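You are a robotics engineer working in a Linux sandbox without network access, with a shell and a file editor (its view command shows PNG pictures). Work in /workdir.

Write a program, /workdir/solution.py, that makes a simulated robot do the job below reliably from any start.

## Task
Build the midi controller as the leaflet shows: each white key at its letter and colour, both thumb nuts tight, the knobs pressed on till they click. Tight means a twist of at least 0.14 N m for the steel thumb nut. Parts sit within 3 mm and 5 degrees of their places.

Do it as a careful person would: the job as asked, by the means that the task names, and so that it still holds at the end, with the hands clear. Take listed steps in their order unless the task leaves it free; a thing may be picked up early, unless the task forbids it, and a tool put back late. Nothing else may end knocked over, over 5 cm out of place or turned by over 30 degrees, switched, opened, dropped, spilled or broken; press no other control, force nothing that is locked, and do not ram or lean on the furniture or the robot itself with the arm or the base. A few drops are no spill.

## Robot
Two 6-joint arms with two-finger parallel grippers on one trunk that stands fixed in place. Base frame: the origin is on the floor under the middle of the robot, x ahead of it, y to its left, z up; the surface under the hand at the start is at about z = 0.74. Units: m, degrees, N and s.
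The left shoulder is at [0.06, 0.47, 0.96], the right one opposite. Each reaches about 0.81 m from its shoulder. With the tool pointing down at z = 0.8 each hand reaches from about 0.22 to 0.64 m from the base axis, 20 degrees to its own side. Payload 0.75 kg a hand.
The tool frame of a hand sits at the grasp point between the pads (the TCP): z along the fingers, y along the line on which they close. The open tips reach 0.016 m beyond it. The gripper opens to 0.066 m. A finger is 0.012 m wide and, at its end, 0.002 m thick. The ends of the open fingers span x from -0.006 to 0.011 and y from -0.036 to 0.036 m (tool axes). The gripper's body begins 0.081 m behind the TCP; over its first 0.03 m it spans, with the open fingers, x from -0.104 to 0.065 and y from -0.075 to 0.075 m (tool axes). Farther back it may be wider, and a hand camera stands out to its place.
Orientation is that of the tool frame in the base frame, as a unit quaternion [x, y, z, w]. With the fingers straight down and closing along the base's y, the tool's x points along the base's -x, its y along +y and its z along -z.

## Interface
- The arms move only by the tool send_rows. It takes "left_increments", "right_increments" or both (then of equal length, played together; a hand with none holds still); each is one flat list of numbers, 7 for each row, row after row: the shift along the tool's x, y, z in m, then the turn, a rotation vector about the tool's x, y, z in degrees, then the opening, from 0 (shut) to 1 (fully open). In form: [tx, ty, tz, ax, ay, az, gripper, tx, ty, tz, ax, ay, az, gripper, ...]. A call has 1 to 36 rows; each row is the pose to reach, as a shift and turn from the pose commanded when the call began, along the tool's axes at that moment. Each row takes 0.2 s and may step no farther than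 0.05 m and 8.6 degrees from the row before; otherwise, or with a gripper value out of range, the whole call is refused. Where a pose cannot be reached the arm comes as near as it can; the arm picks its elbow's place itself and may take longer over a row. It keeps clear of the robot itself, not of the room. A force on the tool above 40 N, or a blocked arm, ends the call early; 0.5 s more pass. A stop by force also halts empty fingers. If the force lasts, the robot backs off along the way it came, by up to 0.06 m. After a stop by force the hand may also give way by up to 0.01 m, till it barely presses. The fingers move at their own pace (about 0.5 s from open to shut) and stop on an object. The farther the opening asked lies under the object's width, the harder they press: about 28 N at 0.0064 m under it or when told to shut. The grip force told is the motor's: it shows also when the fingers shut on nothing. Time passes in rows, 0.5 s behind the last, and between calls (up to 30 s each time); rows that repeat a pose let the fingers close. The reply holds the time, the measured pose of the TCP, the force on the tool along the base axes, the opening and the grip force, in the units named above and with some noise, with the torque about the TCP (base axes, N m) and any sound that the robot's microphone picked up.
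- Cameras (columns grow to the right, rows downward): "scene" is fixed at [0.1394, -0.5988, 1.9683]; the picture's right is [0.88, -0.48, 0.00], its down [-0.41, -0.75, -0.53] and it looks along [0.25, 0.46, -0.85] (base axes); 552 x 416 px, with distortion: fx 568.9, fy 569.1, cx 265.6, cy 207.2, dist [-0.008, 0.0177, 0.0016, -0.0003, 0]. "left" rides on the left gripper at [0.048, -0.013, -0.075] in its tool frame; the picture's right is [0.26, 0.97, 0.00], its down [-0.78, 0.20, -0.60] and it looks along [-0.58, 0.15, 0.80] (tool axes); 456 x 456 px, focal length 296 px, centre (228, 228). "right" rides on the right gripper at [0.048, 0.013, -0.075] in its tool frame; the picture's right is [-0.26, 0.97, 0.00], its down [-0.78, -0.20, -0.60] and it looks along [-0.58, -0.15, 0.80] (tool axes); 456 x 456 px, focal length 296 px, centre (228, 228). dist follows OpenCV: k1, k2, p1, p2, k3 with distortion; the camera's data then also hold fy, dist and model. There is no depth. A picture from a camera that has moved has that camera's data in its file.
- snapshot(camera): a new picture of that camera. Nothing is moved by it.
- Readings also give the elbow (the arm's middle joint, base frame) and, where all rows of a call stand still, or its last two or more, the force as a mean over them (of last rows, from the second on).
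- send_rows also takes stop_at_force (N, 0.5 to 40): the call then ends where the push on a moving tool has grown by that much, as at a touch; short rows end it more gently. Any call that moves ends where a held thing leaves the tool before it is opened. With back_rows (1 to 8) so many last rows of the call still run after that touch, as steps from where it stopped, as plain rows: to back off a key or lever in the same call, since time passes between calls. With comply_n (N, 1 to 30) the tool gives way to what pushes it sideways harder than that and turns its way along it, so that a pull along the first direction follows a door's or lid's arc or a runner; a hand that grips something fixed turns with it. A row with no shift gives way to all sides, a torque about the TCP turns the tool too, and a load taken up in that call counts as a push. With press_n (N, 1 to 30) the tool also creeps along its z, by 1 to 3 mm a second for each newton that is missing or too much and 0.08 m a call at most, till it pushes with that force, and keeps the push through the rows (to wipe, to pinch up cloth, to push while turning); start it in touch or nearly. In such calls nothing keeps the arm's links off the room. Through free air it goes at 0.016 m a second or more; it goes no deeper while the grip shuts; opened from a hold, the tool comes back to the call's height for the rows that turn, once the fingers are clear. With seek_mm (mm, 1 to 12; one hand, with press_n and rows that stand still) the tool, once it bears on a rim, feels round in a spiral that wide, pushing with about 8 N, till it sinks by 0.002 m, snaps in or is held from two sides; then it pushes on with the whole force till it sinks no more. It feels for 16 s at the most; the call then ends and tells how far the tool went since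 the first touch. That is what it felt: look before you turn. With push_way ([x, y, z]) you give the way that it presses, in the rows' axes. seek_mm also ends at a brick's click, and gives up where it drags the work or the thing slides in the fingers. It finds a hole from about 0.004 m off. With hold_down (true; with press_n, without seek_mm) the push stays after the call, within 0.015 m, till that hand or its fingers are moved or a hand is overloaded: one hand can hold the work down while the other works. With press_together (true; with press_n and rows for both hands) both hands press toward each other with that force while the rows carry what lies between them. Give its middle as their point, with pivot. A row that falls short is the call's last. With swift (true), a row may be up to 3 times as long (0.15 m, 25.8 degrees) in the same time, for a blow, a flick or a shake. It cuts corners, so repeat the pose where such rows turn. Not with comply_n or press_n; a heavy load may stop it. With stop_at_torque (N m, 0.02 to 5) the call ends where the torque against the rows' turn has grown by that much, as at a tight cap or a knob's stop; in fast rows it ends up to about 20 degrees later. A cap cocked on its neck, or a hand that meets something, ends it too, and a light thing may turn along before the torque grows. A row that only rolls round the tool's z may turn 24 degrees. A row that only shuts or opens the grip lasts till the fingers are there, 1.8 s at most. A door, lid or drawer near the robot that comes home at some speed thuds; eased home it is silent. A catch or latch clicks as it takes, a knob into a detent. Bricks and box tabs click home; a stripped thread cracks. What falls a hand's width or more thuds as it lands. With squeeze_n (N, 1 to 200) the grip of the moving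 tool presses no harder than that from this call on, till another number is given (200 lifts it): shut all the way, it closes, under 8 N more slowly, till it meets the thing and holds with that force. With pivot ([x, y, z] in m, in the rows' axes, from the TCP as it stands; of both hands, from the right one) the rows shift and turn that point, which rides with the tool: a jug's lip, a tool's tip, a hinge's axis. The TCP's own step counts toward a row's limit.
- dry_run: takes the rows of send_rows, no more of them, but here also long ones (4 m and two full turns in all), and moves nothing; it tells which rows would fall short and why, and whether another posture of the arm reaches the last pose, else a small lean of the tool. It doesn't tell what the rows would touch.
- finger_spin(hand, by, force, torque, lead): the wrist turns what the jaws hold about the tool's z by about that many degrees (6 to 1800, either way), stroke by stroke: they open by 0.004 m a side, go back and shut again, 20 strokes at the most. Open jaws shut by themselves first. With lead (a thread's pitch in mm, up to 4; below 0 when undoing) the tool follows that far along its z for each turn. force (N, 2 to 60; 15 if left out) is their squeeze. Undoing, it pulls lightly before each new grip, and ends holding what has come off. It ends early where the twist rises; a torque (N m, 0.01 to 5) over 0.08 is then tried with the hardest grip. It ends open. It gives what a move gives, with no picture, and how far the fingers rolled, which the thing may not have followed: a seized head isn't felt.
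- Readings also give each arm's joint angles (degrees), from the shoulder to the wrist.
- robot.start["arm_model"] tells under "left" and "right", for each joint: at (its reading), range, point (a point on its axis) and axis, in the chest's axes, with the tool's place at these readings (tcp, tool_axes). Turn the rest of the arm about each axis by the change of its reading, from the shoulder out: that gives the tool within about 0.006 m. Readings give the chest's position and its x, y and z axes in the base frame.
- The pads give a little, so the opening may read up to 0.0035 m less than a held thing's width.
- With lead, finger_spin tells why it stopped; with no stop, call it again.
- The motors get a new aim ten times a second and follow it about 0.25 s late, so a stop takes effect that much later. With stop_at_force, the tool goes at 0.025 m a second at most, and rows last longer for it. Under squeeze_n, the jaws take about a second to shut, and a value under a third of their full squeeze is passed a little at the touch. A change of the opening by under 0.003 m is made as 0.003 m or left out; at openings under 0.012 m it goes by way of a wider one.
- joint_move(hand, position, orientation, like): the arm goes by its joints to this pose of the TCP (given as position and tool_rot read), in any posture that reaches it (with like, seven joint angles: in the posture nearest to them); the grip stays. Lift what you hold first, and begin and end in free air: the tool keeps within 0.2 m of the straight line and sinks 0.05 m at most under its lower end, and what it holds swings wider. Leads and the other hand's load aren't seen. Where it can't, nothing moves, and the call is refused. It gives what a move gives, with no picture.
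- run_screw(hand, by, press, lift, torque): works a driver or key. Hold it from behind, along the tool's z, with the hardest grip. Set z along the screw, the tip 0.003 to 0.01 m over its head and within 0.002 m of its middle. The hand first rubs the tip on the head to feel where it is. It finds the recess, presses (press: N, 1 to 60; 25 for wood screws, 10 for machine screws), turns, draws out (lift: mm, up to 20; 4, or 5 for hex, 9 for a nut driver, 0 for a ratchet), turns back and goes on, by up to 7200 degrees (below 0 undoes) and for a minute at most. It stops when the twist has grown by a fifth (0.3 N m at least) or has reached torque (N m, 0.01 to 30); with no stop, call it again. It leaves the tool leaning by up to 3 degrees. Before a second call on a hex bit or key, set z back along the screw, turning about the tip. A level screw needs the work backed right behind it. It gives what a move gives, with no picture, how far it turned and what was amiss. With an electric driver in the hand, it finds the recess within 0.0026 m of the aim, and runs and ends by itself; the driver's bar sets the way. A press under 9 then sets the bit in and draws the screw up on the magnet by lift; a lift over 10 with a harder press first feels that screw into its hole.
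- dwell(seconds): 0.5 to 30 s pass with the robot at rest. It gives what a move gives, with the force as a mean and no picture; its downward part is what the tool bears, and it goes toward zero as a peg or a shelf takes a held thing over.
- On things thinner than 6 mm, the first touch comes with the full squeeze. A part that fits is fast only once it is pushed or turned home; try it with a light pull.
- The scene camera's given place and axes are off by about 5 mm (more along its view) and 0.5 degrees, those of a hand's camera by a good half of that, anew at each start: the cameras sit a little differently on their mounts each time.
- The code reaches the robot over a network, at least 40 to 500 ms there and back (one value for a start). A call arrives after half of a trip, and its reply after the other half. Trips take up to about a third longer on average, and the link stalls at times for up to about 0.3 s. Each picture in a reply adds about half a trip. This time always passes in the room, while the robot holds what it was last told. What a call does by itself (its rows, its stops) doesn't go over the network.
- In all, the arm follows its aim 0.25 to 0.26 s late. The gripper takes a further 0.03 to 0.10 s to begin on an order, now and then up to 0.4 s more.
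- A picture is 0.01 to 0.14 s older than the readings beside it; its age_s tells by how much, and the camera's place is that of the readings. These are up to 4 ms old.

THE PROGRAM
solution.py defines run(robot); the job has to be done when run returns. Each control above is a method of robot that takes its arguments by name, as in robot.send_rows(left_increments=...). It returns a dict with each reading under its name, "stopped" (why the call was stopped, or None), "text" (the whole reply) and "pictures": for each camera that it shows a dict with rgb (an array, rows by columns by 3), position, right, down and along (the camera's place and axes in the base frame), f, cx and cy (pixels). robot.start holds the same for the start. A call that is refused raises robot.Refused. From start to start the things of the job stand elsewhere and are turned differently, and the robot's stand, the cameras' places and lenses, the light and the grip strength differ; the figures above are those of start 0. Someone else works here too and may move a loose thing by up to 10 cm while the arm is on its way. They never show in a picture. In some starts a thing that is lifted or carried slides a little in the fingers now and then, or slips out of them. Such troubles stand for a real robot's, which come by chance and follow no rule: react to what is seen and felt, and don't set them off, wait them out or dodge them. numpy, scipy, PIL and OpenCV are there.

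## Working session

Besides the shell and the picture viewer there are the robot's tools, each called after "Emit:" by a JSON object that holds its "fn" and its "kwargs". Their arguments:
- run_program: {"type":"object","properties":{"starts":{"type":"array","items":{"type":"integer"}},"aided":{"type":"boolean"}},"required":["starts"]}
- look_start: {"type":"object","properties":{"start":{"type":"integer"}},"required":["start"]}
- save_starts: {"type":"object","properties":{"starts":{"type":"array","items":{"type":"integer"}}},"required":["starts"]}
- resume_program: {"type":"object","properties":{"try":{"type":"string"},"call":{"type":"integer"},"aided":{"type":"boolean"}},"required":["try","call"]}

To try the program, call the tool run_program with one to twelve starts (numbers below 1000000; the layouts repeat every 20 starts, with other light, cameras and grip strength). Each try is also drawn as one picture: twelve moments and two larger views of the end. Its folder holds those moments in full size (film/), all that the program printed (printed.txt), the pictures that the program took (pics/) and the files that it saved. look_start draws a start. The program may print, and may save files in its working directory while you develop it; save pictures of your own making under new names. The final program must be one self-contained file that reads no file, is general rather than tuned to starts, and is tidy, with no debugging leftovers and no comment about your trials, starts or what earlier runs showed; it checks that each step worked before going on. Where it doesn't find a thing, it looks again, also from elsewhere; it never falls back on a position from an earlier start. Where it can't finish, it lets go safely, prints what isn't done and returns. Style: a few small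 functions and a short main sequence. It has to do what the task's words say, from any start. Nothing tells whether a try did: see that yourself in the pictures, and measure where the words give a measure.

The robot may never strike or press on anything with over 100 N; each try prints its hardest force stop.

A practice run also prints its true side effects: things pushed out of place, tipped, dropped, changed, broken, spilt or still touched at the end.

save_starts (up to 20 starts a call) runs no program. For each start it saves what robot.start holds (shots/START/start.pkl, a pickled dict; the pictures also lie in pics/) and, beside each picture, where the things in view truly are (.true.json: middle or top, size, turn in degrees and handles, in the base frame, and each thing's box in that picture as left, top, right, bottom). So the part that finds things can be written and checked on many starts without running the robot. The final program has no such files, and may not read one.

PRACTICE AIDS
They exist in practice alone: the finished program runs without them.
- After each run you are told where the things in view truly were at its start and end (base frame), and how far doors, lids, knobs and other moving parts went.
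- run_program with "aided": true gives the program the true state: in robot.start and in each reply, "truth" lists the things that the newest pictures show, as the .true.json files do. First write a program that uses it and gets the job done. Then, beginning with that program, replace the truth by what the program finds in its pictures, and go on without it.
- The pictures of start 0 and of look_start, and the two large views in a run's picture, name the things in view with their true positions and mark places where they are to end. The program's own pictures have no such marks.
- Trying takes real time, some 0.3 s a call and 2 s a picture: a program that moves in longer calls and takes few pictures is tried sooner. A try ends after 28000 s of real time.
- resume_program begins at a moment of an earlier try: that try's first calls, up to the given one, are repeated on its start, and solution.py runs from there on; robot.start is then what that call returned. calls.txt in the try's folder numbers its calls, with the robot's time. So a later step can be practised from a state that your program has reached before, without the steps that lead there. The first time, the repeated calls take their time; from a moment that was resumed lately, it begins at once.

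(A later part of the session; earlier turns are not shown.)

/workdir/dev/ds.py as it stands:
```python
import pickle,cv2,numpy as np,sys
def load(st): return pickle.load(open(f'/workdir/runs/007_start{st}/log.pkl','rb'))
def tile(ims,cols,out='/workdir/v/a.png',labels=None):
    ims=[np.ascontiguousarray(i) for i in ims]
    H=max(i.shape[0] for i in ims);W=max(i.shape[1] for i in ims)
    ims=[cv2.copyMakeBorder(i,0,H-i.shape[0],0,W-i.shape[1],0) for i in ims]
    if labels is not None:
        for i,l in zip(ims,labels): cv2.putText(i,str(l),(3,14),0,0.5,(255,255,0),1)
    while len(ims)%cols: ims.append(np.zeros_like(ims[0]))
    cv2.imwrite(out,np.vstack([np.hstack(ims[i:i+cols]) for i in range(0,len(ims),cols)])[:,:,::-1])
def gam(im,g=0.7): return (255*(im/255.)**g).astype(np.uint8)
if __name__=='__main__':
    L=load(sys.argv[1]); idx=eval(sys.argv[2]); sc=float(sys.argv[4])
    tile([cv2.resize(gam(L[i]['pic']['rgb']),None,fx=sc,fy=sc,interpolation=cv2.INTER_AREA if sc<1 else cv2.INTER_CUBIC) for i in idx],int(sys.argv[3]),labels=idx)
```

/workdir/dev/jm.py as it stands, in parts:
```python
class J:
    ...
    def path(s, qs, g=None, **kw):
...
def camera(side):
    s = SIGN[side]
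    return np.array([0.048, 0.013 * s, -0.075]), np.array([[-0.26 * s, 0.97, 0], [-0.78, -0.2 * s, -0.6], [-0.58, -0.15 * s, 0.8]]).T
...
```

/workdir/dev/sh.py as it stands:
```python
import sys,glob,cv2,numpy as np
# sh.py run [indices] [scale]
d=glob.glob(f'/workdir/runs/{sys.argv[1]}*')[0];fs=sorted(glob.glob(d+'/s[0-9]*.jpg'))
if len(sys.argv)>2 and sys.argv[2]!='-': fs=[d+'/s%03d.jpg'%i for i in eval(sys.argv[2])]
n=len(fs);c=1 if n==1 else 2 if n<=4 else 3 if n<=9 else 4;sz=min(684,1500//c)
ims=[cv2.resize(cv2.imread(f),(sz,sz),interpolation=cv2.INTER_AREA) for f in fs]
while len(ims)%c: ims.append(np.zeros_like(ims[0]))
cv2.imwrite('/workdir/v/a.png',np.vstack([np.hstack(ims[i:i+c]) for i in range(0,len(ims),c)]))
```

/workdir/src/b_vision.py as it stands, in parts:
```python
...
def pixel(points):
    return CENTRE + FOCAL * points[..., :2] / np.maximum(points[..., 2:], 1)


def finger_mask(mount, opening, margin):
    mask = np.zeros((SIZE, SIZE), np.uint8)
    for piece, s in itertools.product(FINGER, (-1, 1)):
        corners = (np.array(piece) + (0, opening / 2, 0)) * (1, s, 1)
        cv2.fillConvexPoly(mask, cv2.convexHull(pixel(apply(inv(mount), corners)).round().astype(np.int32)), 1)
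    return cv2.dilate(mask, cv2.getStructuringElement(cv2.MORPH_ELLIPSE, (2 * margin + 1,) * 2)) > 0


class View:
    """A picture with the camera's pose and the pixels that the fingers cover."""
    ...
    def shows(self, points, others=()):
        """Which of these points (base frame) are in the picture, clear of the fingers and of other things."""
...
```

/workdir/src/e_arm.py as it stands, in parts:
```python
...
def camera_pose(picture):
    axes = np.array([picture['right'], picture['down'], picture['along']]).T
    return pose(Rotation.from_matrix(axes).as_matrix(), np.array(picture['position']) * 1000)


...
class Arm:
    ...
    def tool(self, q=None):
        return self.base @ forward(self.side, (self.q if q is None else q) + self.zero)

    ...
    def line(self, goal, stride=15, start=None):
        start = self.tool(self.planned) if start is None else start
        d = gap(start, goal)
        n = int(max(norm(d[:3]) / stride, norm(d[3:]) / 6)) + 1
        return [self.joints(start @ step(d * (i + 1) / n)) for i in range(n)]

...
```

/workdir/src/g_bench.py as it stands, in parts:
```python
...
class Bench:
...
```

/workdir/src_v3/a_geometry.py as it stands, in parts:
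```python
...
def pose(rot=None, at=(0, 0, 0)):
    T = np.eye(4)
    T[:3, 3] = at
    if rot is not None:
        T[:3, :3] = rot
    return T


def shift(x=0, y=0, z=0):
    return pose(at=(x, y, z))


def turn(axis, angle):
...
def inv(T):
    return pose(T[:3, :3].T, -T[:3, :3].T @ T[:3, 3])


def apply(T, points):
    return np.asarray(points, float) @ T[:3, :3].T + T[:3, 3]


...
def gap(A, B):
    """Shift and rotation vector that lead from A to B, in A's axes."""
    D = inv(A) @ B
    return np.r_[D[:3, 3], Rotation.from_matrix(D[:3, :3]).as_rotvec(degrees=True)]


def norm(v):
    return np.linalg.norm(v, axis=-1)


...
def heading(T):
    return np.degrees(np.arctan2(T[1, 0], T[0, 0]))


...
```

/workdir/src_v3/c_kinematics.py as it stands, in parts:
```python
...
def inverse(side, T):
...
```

```bash
cd /workdir; for s in 1 0 2; do echo "== $s"; sed -n '/CHECKPOINT survey/,$p' runs/019_start$s/log.txt | cut -c1-170 | head -60; done; python3 dev/sh.py 019_start2
```

```text
== 1
CHECKPOINT survey 104 cpu 61
  case 0.93 316 [-0.2  -0.16  0.24 -0.07  0.04 -0.09]
settle 1 [-0.17 -0.62  1.21 -0.18 -0.67  1.19]
  grip 13.3 [-0.06  0.34  2.02  0.04 -0.02 -0.08]
  pull [ 2.17 33.09  0.94 -0.42 -0.07 -0.16] [ 12.2 -11.2  -5.3]
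  pull [ 5.32 26.83  0.72 -0.7   0.21 -0.43] [ 11.9 -10.6  -5.2]
  pull [ 7.01 20.88  0.26 -0.89 -0.1  -0.69] [12.  -9.  -5.7]
  pull [ 8.85 13.62  0.07 -1.01  0.02 -1.03] [12.4 -7.9 -4.6]
  case 0.93 673 [-1.58 -0.69 -0.12 -0.11  0.92 -0.57]
  drawn [-23.52   9.69   0.14  -0.1    0.02   0.56]
CHECKPOINT drawn 124 cpu 61
MOVE contact strip right (20, 0, 2.4) -36 1 None t 229.0
  part contact strip 0.91 0.91 265 [-1.76 -0.25  0.43 -0.66 -0.01 -0.11]
settle 0 [-0.69 -0.56 -0.99 -0.69 -0.61 -0.94]
  grip 18.8 [ 0.19 -0.55 -0.66  0.04  0.08 -0.55]
MISHAP the fingers missed
spot contact strip 0.81 (array([ 455.82, -203.74,  755.13]), array([-0.07, -0.01,  1.  ]))
MOVE contact strip right (20, 0, 2.4) -30 1 None t 286.8
  part contact strip 0.88 0.88 258 [-0.85  0.28  1.38  2.63  0.29  0.01]
settle 3 [-0.2   0.2   0.09 -0.2   0.2   0.08]
  grip 18.8 [ 1.27  1.12  0.68 -0.22  0.08  0.08]
MISHAP the fingers missed
spot contact strip 0.84 (array([ 456.3 , -201.6 ,  757.74]), array([-0.05, -0.01,  1.  ]))
MOVE contact strip right (20, 0, 2.4) -36 1 None t 317.4
  part contact strip 0.91 0.91 255 [-1.    0.24 -0.62 -1.42 -0.12 -0.06]
settle 0 [ 0.69 -0.18 -0.14  0.69 -0.29 -0.19]
  grip 18.8 [ 0.68 -0.64  0.02  0.    0.23 -0.3 ]
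MISHAP the fingers missed
spot contact strip 0.83 (array([ 457.48, -202.1 ,  756.28]), array([-0.06, -0.01,  1.  ]))
CHECKPOINT stuck 177 cpu 70
== 0
CHECKPOINT survey 96 cpu 50
  case 0.94 328 [-0.05 -0.38  0.16 -0.04  0.01 -0.07]
settle 3 [-0.04 -0.2   0.16 -0.04 -0.24  0.24]
  grip 13.3 [ 0.27  0.23  0.91 -0.33 -0.24 -0.01]
  pull [ 2.05 32.74 -0.57 -0.78 -0.01  0.06] [13.2 -7.5 -4.4]
  pull [ 5.13 26.41 -1.83 -1.01  0.04  0.04] [13.8 -7.7 -4.9]
  pull [ 7.01 19.56 -2.91 -1.04 -0.15 -0.22] [12.8 -8.2 -5.2]
  pull [ 8.36 12.88 -3.55 -1.38 -0.03 -0.31] [14.2 -6.3 -4.9]
  case 0.91 662 [-3.01 -0.23 -1.42  0.03  1.17 -0.99]
  drawn [-25.46   9.99  -0.03  -0.     0.04  -0.14]
CHECKPOINT drawn 120 cpu 50
MOVE contact strip right (0, 0, 2.4) -12 1 (array([ 524., -180.,  749.]), -90) t 291.5
  part contact strip 0.86 0.86 231 [-0.78  0.17  0.72  1.37  0.12 -0.22]
settle 2 [ 0.3   0.23  0.04  0.3   0.27 -0.01]
  grip 18.7 [0.05 0.65 0.3  0.16 0.11 0.16]
MISHAP the fingers missed
spot contact strip 0.78 (array([ 485.  , -218.87,  755.46]), array([-0.07,  0.  ,  1.  ]))
MOVE contact strip right (0, 0, 2.4) -12 1 (array([ 524., -180.,  749.]), -90) t 333.6
  part contact strip 0.84 0.84 218 [ 6.93  0.43  0.82  1.72 -0.84 -0.03]
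settle 0 [-0.01  0.02  0.49 -0.01  0.07  0.52]
  grip 18.7 [-0.15 -0.39  1.75 -0.07 -0.    0.13]
MISHAP the fingers missed
spot contact strip 0.79 (array([ 482.83, -208.25,  754.94]), array([-0.08,  0.  ,  1.  ]))
MOVE contact strip right (40, 0, 2.4) -42 1 None t 362.2
  part contact strip 0.89 0.89 289 [-1.84  0.38  1.23 -1.27  0.76  0.17]
settle 1 [-0.5   0.2   0.08 -0.5   0.1   0.07]
  grip 18.7 [-0.45 -0.42  0.17  0.12  0.1  -0.15]
MISHAP the fingers missed
spot contact strip 0.8 (array([ 483.21, -207.45,  757.82]), array([-0.08,  0.  ,  1.  ]))
CHECKPOINT stuck 178 cpu 73
== 2
CHECKPOINT survey 103 cpu 62
CHECKPOINT drawn 103 cpu 62
MOVE contact strip right (0, 0, 2.4) 0 1 None t 200.4
  part contact strip 0.8 0.8 229 [-0.12 -0.11  0.9  -0.31 -0.39 -0.08]
settle 0 [-0.44  0.44 -0.09 -0.44  0.48 -0.19]
  grip 12.7 [ 0.61  0.34  0.07 -0.04 -0.05 -0.11]
  held 0.63 95 [-0.18  0.06 -1.05 -0.03  0.4   0.1 ] w 12.7
  case 0.92 226 [0.1  0.02 0.24 0.08 0.07 0.  ]
  miss [ 1.45 -2.   20.89  0.54 -2.35 22.46]
settle 2 [0.44 0.24 0.61 0.46 0.36 0.06]
  held 0.59 88 [-0.06  0.08 -0.42 -0.03  0.38  0.07] w 12.7
  case 0.9 190 [-0.29 -0.03 -0.11  0.04  0.06  0.04]
  miss [0.52 0.13 0.2  0.19 0.03 0.6 ]
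  sink [0.78 0.15 1.4  0.43 0.01 2.03] [0.2 1.3 2.9]
  sink [ 0.68 -0.09  0.9   0.28 -0.13  1.09] [-6.4 -4.5  2.4]
  sink [0.21 0.44 1.06 0.11 0.41 1.28] [-5.4 -4.8  1.9]
  sink [-0.01  0.46  0.41 -0.46  0.42  0.83] [-5.6 -4.6  1.1]
  sink [0.51 0.32 1.53 0.2  0.31 1.95] [-5.8 -6.3  2.8]
  held 0.65 99 [ 0.1   0.14 -0.84  0.07 -2.81 -0.52] w 12.7
  end [-0.19  0.41  5.52  0.33  0.55  0.2 ] drop 0.9999949239414718
  held 0.65 98 [ 0.15  0.2  -0.81 -0.08  2.03  0.09] w 12.7
  case 0.9 219 [ 0.23  0.16 -0.16 -0.03 -0.11  0.01]
  miss [-0.36 -0.62 19.34 -0.68 -1.51 23.9 ]
settle 2 [-0.07 -0.17 -0.03 -0.12 -0.06 -0.56]
  held 0.53 80 [-0.25  0.06 -0.42 -0.01 -0.52 -0.09] w 12.7
  case 0.91 187 [ 0.17 -0.32  0.34  0.03  0.08 -0.01]
  miss [-0.42 -0.33  0.37 -0.4   0.02 -1.21]
  sink [ 0.34  0.07  1.95 -0.11  0.44  0.25] [0.5 1.2 3.1]
  sink [-0.57 -0.27  1.25 -0.24 -0.01 -0.26] [-4.5 -4.2  2.4]
  sink [-0.48  0.51  1.24 -0.34  0.67 -0.07] [-5.3 -4.9  2.7]
  sink [-0.54  0.53  1.08 -0.58  0.62 -0.39] [-5.4 -5.2  2.1]
  sink [-0.41  0.8   2.74 -0.31  0.82  0.77] [-5.3 -6.4  3.3]
  held 0.62 94 [-0.04 -0.06 -1.74  0.19  0.75 -0.06] w 12.7
  end [-0.42  0.18  3.21 -0.4   0.18  3.03] drop 2.9999883086871932
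  case 0.85 386 [-0.21  0.01 -0.41 -0.08  0.03 -0.07]
  part contact strip 0.65 0.65 185 [ 2.38 -1.07  4.71 -1.39 -0.17  0.03]
  part contact strip 0.64 0.64 185 [ 3.22 -1.11 -0.36 -1.69 -1.46 -0.25]
  seated False [ 2.38 -1.1   4.54  2.38 -1.03  4.89]
MOVE contact strip right (0, 0, 2.4) 0 1 None t 285.2
  part contact strip 0.63 0.63 186 [ 2.04  0.06  1.3  -1.42  0.77  0.07]
settle 1 [-0.34  0.84  0.37 -0.34  0.78  0.34]
  grip 6.9 [-0.05 -0.52  0.33  0.03 -0.03 -0.01]
MISHAP the fingers missed
spot contact strip 0.0 None
spot control rail 0.78 (array([ 311.97, -124.98,  757.12]), array([-0.,  0.,  1.]))
spot contact strip 0.0 None
spot C key 0.94 (array([504.54, 144.44, 748.83]), array([ 0.  , -0.02,  1.  ]))
spot D key 0.98 (array([341.03,  87.67, 748.12]), array([-0.  , -0.01,  1.  ]))
spot E key 0.95 (array([507.5 ,  40.  , 748.28]), array([0.  , 0.01, 1.  ]))
spot F key 0.95 (array([273.06, 238.25, 747.32]), array([-0.01,  0.1 ,  0.99]))
spot G key 0.95 (array([342.17,  35.76, 748.2 ]), array([ 0.  , -0.01,  1.  ]))
spot A key 0.95 (array([506.09,  92.15, 748.56]), array([0.  , 0.01, 1.  ]))
spot B key 0.99 (array([339.55, 139.33, 748.72]), array([0.  , 0.02, 1.  ]))
spot high C key 0.95 (array([468.67, 263.28, 745.53]), array([-0.01,  0.08,  1.  ]))
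spot C# key 0.77 (array([ 517.4 , -361.89,  748.15]), array([0.01, 0.05, 1.  ]))
spot D# key 0.75 (array([ 546.25, -280.61,  748.15]), array([-0.01,  0.03,  1.  ]))
spot F# key 0.73 (array([ 518.38, -403.42,  748.63]), array([-0.01,  0.02,  1.  ]))
spot G# key 0.7 (array([ 516.18, -320.89,  748.04]), array([-0.  ,  0.04,  1.  ]))
spot A# key 0.58 (array([ 535.05, -490.65,  745.84]), array([-0.  , -0.12,  0.99]))
spot left thumb nut 0.88 (array([ 285.34, -324.9 ,  748.89]), array([ 0.09, -0.03,  1.  ]))
```

View /workdir/v/a.png

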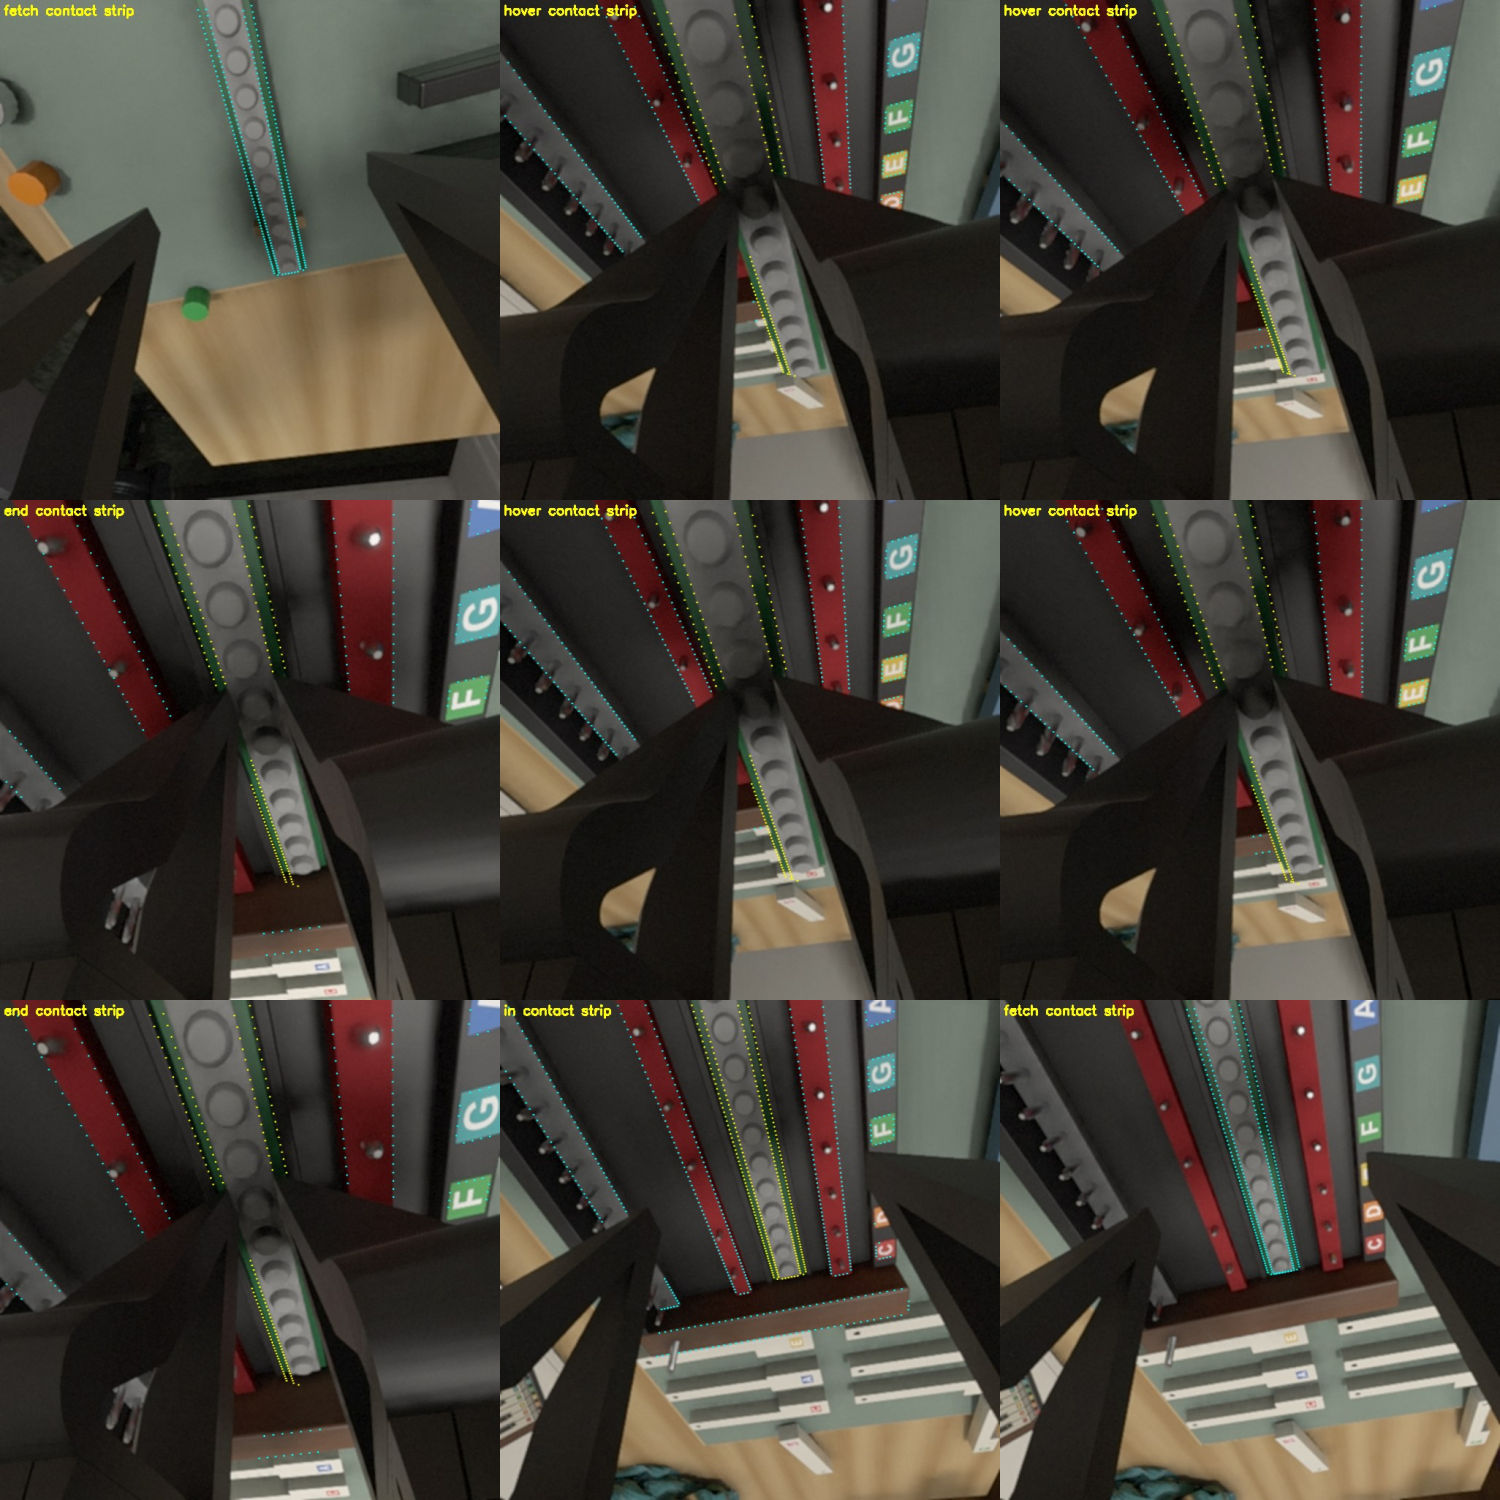

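```bash
cd /workdir; ls runs/019_start2/pics | head -100 | tr '\n' ' '; cat dev/lib.py | head -50; grep -n snapshot runs/019_start2/calls.txt | sed -n 43,60p
```

```text
000_left.json 000_left.png 000_right.json 000_right.png 000_scene.json 000_scene.png 009_left.json 009_left.png 012_left.json 012_left.png 016_left.json 016_left.png 018_left.json 018_left.png 021_left.json 021_left.png 025_left.json 025_left.png 029_left.json 029_left.png 031_left.json 031_left.png 034_left.json 034_left.png 036_left.json 036_left.png 042_left.json 042_left.png 044_left.json 044_left.png 047_left.json 047_left.png 049_left.json 049_left.png 052_left.json 052_left.png 054_left.json 054_left.png 057_left.json 057_left.png 059_left.json 059_left.png 065_right.json 065_right.png 068_right.json 068_right.png 070_right.json 070_right.png 074_right.json 074_right.png 078_right.json 078_right.png 081_right.json 081_right.png 085_right.json 085_right.png 087_right.json 087_right.png 091_right.json 091_right.png 094_right.json 094_right.png 097_right.json 097_right.png 100_right.json 100_right.png 103_right.json 103_right.png 109_right.json 109_right.png 111_right.json 111_right.png 114_right.json 114_right.png 116_right.json 116_right.png 118_right.json 118_right.png 121_right.json 121_right.png 123_right.json 123_right.png 125_right.json 125_right.png 129_right.json 129_right.png 133_right.json 133_right.png 144_right.json 144_right.png 151_right.json 151_right.png 158_right.json 158_right.png 161_right.json 161_right.png 168_right.json 168_right.png 175_right.json 175_right.png import glob,pickle,sys,os,time
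for _f in sorted(glob.glob('/workdir/src/*.py')):
    if os.path.basename(_f)<os.environ.get('UPTO','z'): exec(compile(open(_f).read(),_f,'exec'))
from ds import load,tile,gam
np.set_printoptions(suppress=True,precision=2,linewidth=170)
def given(p): return pose(Rotation.from_matrix(np.array([p['right'],p['down'],p['along']]).T).as_matrix(),np.array(p['position'])*1000)
def nominal_mount(side):
    s={'left':-1,'right':1}[side]
    return shift(48.2,12.75*s,-74.6)@turn('z',-90+14.85*s)@turn('x',36.68)@turn('z',180)
def draw(view,items,sc=2,others=(),mask=False):
    im=cv2.resize(gam(view.rgb.astype(np.uint8)),None,fx=sc,fy=sc,interpolation=cv2.INTER_CUBIC)
    if mask:
        m=cv2.resize(view.covered.astype(np.uint8),None,fx=sc,fy=sc); cv2.drawContours(im,cv2.findContours(m,cv2.RETR_LIST,cv2.CHAIN_APPROX_NONE)[0],-1,(255,0,255),1)
    for k,(shape,T) in enumerate(items):
        rows=view.edges(shape,T,others)
        if not len(rows): continue
        uv,n,_=view.project(rows,T)
        for p in (uv+0.5)*sc-0.5: cv2.circle(im,tuple((p*16).round().astype(int)),12,[(0,255,255),(255,255,0),(255,0,255),(0,255,0)][k%4],-1,cv2.LINE_AA,4)
    return im
def bundle(make,P,free,obs,iters=3,prior=3.0,bloom=True,verbose=True,reaches=(4,2)):
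    """obs: list of dict(view,T,others,spread[,prior]); refines geometry P[free] with per-view poses eliminated."""
    P=dict(P);P0=dict(P)
    for it in range(iters):
        S=make(P);Sd=[]
        for k in free:
            Q=dict(P);Q[k]+=1e-3;Sd.append(make(Q))
        n=len(free)+1;H=np.zeros((n,n));g=np.zeros(n);E=[];sh=[]
        for o in obs:
            v=o['view'];sp=o.get('spread',[10,10,10,3,3,3]);f=fit(v,S,o['T'],o.get('prior',o['T']),sp,o.get('others',()),reaches=reaches);o['T']=f.T;o['fit']=f
            if not f.count: continue
            eye=apply(inv(f.T),v.camera[:3,3]);allr=S.outline(eye)
            rows,found,normal,w=f.found
            idx=np.array([np.argmin(norm(allr[:,:6]-r[:6])) for r in rows])
            uv,nn,m=v.project(allr[idx],f.T);e=((found-uv)*normal).sum(1);J=np.einsum('ni,nij->nj',normal,m)
            G=np.zeros((len(e),n))
            for j,sd in enumerate(Sd):
                a=sd.outline(eye)
                if len(a)==len(allr): G[:,j]=((v.project(a[idx],f.T)[0]-uv)*normal).sum(1)/1e-3
            if bloom:
                c=v.colours(np.stack([found+1.5*normal,found-1.5*normal],1)).mean(2);G[:,-1]=(c[:,1]-c[:,0])/(c.sum(1)+20)*2
            A=np.linalg.inv(J.T@(J*w[:,None])+np.diag(1/np.array(sp,float)**2));B=J.T@(G*w[:,None])
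            H+=G.T@(G*w[:,None])-B.T@A@B;g+=G.T@(w*e)-B.T@A@(J.T@(w*e)-gap(o.get('prior',f.T),f.T)/np.array(sp,float)**2);E.append(np.sqrt((w*e*e).sum()/w.sum()));sh.append(f.share)
        H+=np.eye(n)/prior**2;g[:-1]-=np.array([P[k]-P0[k] for k in free])/prior**2
        d=np.linalg.solve(H,g)
        for k,x in zip(free,d): P[k]+=x
    sd=np.sqrt(np.diag(np.linalg.inv(H)))
    if verbose: print('rms',np.mean(E).round(3),'share',np.mean(sh).round(3),'bloom',d[-1].round(2),' '.join(f'{k}={P[k]:.2f}'+(f'({s:.1f})' if s>0.1 else '') for k,s in zip(free,sd)))
    return P
_L={}
def dsview(st,i,margin=4):
123:123 260.8 s snapshot
129:129 265.8 s snapshot
132:132 269.4 s snapshot
139:139 275.2 s snapshot
145:145 280.1 s snapshot
149:149 285.3 s snapshot
151:151 288.7 s snapshot
163:163 305.3 s snapshot
165:165 307.6 s snapshot
170:170 325.9 s snapshot
172:172 329.4 s snapshot
174:174 332.1 s snapshot
176:176 335.0 s snapshot
178:178 338.1 s snapshot
180:180 341.0 s snapshot
182:182 343.2 s snapshot
184:184 347.4 s snapshot
186:186 350.8 s snapshot
```

```bash
cd /workdir; df -h . | tail -1; ls runs/019_start2/pics/*.png | sed -n 43,60p | xargs -n1 basename | tr '\n' ' '; python3 - <<'E'
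import cv2,numpy as np
d='/workdir/runs/019_start2/pics/'
def g(n,x0,x1,y0,y1,s):
    im=cv2.imread(d+n+'_right.png')[y0:y1,x0:x1];im=(255*(im/255)**0.55).astype(np.uint8)
    return cv2.resize(im,None,fx=s,fy=s,interpolation=cv2.INTER_CUBIC)
cv2.imwrite('v/a.png',np.hstack([g('133',160,310,0,270,3.4),g('144',160,310,0,270,3.4),g('175',160,310,0,270,3.4)]))
E
```

```text
/dev/vda        252G  2.4G   79G   3% /
129_right.png 133_right.png 144_right.png 151_right.png 158_right.png 161_right.png 168_right.png 175_right.png 179_right.png 181_right.png 194_right.png 197_right.png 203_left.png 205_left.png 207_left.png 209_left.png 211_left.png 213_left.png 
```

View /workdir/v/a.png

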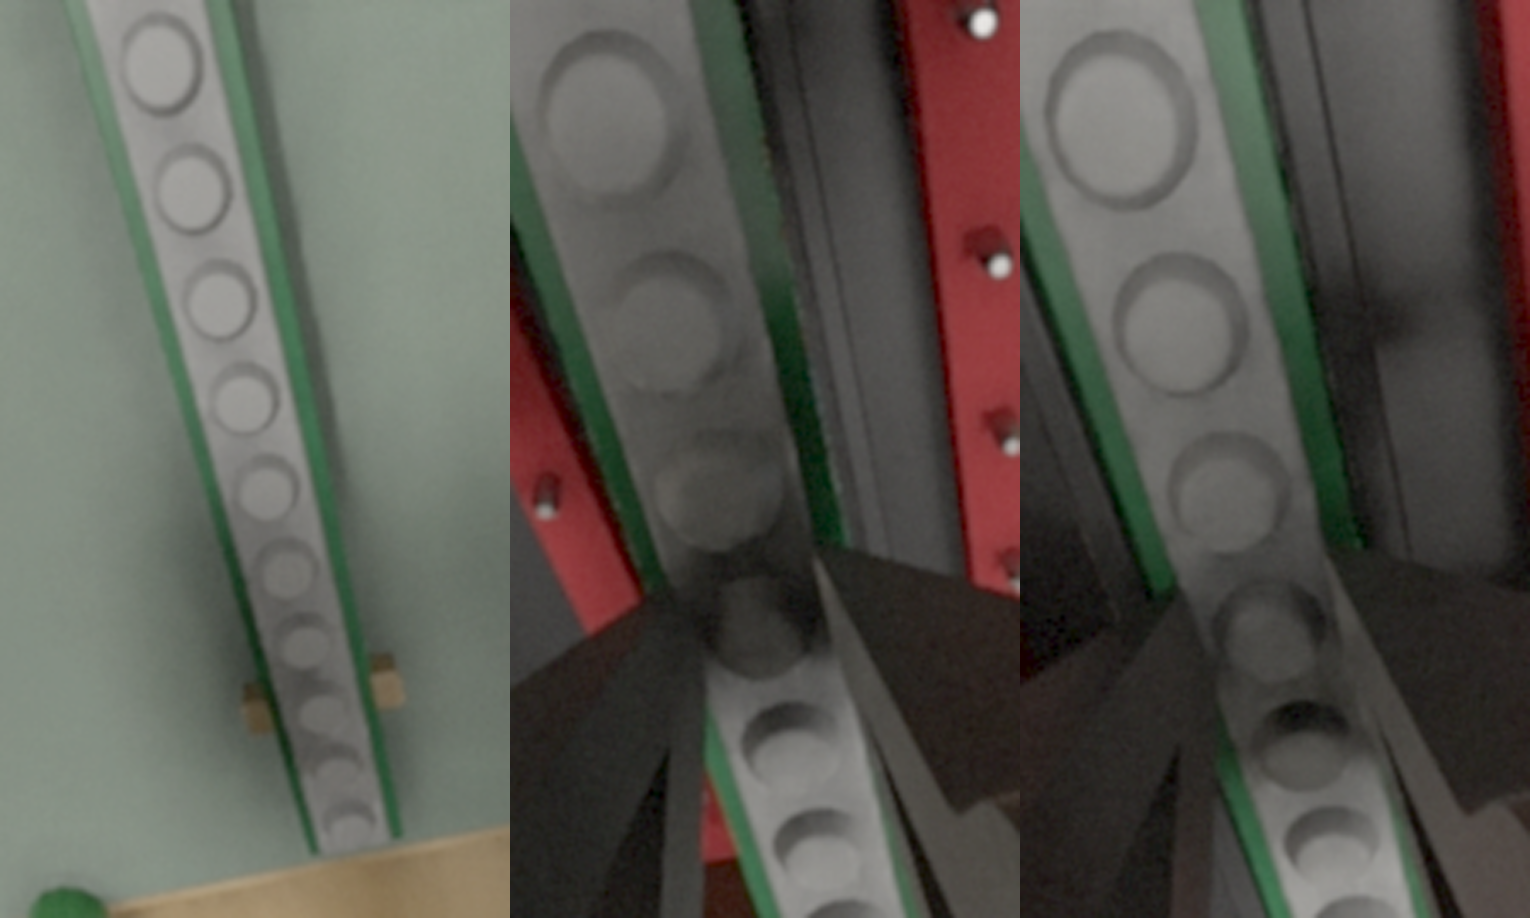

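```bash
cd /workdir; sed -n 50,200p dev/lib.py; python3 - <<'E'
import json
for t in json.load(open('/workdir/shots/2/pics/000_scene.true.json'))['things']:
    if t['name'] in('contact strip','control rail','steel thumb nut','d key'): print(t)
print(json.load(open('/workdir/shots/2/pics/000_scene.true.json')).keys())
E
cat >> dev/lib.py <<'E'
def log(*a): pass
def shot(*a): pass
def save(*a): pass
class FR:
    def __init__(s): s.start=pickle.load(open('/workdir/shots/0/start.pkl','rb'))
def bench_from(run,tag):
    D=pickle.load(open(glob.glob(f'/workdir/runs/{run}')[0]+f'/ck_{tag}.pkl','rb'));b=Bench(FR())
    for k in('case','home','ground','bare'): setattr(b,k,D[k])
    for p,d in zip(b.parts,D['parts']): vars(p).update(d)
    for a,d in zip(b.arms,D['arms']): vars(a).update(d);a.held=None if d['held'] is None else b.parts[d['held']]
    b.part={p.name:p for p in b.parts};return b
def pic_view(b,run,name,opening=66):
    import json
    f=glob.glob(f'/workdir/runs/{run}')[0]+'/pics/'+name;j=json.load(open(f+'.json'));a=b.arms['right' in name]
    q=inverse(a.side,pose(at=-a.camera_bias)@camera_pose(j)@inv(a.nominal_mount))
    v=View(cv2.imread(f+'.png')[...,::-1],a.tool(q)@a.mount,finger_mask(a.mount,opening,6));v.q,v.tool,v.arm=q,a.tool(q),a;return v
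def rectify(v,T,z,x0,x1,y0,y1,s=6):
    X,Y=np.meshgrid(np.arange(x0,x1,1/s),np.arange(y1,y0,-1/s));uv=pixel(apply(inv(v.camera)@T,np.dstack([X,Y,X*0+z]))).astype(np.float32)
    im=cv2.remap(v.rgb,uv,None,cv2.INTER_CUBIC);return (255*(np.clip(im,0,255)/255)**0.6).astype(np.uint8)
E
cat > dev/q1.py <<'E'
from lib import *
ims=[]
for run in('019_start2','019_start1','019_start0'):
    b=bench_from(run,'survey');p=b.parts[0];fs=sorted(os.path.basename(f)[:-4] for f in glob.glob(f'/workdir/runs/{run}/pics/*_right.png'))[1:]
    T=b.case@shift(-75,-240,9)@turn('z',heading(p.T));print(gap(T,p.T))
    V=[pic_view(b,run,f) for f in fs];V=[v for v in V if v.shows(apply(T,[(x,0,5) for x in range(-90,91,10)])).mean()>0.5];V.sort(key=lambda v:norm(v.camera[:3,3]-T[:3,3]))
    for v in V[:1]+V[-3:-2]:
        im=rectify(v,T,5,-105,105,-16,16,7).copy()
        for x in range(-100,101,10): cv2.line(im,((x+105)*7,0),((x+105)*7,14),(255,255,0),1)
        for y in(-10,-7,7,10): cv2.line(im,(0,(16-y)*7),(60,(16-y)*7),(255,255,0),1)
        ims.append(im);print(apply(inv(T),v.camera[:3,3]))
cv2.imwrite('/workdir/v/a.png',np.vstack(ims)[...,::-1])
E
cd dev; python3 q1.py
```

```text
def dsview(st,i,margin=4):
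    if 'cal' not in _L: _L['cal']=pickle.load(open('/workdir/dev/cal.pkl','rb'))
    if st not in _L: _L[st]=load(st)
    c=_L['cal'][st,i];e=_L[st][i]
    v=View(e['pic']['rgb'],c['cam'],finger_mask(c['mount'],e['read'][e['side']+'_gripper_width']*1000,margin));v.cal=c;v.truth=e['truth'];return v
def plan_view(v,T,xr,yr,res,grid=10):
    """picture of plane z=0 of T; x to the right, y up"""
    X,Y=np.meshgrid(np.arange(xr[0],xr[1],res),np.arange(yr[1],yr[0],-res))
    uv=pixel(apply(inv(v.camera)@T,np.dstack([X,Y,0*X]))).astype(np.float32)
    im=gam(np.clip(cv2.remap(v.rgb,uv,None,cv2.INTER_CUBIC),0,255))
    for x in np.arange(np.ceil(xr[0]/grid)*grid,xr[1],grid):
        u=int((x-xr[0])/res);im[-5:,u]=(0,255,255);cv2.putText(im,'%d'%x,(u-8,im.shape[0]-7),0,0.3,(0,255,255))
    for y in np.arange(np.ceil(yr[0]/grid)*grid,yr[1],grid):
        u=min(int((yr[1]-y)/res),len(im)-1);im[u,:5]=(0,255,255);cv2.putText(im,'%d'%y,(6,u+3),0,0.3,(0,255,255))
    return im
class _A: pass
def unpack(d):
    v=View(d['rgb'],d['camera'],np.unpackbits(d['covered'])[:456*456].reshape(456,456)>0);v.q=d['q'];v.tool=d['tool'];v.arm=_A();v.arm.mat_colour=d['mat'];v.arm.side=d['side'];v.arm.mount=d['mount'];return v
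PAL=dict(mat=(90,120,90),grey=(20,20,20),wood=(200,170,110),cheek=(130,70,40),felt=(230,0,0),blue=(60,110,220),orange=(255,140,0),green=(0,220,0),white=(255,255,255))
def planpic(m):
    im=np.full(m['mat'].shape+(3,),(70,0,70),np.uint8)
    for k,c in PAL.items(): im[m[k]]=c
    return np.ascontiguousarray(im[::-1,::-1])
{'name': 'contact strip', 'centre': [0.4, -0.35, 0.762], 'size': [0.188, 0.02, 0.009], 'yaw': -90.0, 'tilt': 0, 'foot_top_z': [0.757, 0.766], 'box': [268, 125, 285, 165]}
{'name': 'd key', 'centre': [0.352, 0.101, 0.756], 'size': [0.022, 0.14, 0.015], 'yaw': -90.0, 'tilt': 0, 'foot_top_z': [0.749, 0.764], 'box': [232, 262, 302, 282]}
{'name': 'control rail', 'centre': [0.317, -0.11, 0.768], 'size': [0.236, 0.046, 0.023], 'yaw': -90.0, 'tilt': 0, 'foot_top_z': [0.757, 0.78], 'box': [279, 170, 311, 242]}
{'name': 'steel thumb nut', 'centre': [0.25, -0.251, 0.75], 'size': [0.021, 0.021, 0.016], 'yaw': -94.0, 'tilt': 90, 'foot_top_z': [0.736, 0.763], 'box': [325, 170, 332, 179]}
dict_keys(['time_s', 'things'])
[-0.56 -1.05 -1.06 -0.54 -0.05 -1.58]
[ 43.18 -11.5  159.29]
[185.16   7.36 272.94]
[ 0.83  1.08 -1.73  2.08  0.33  0.67]
[-112.26    6.66  120.85]
[  -6.93 -164.56  268.89]
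[-0.94 -1.06 -1.62 -2.76 -0.36  0.27]
[ 53.87  -3.63 149.8 ]
[  8.84 164.2  269.5 ]
```

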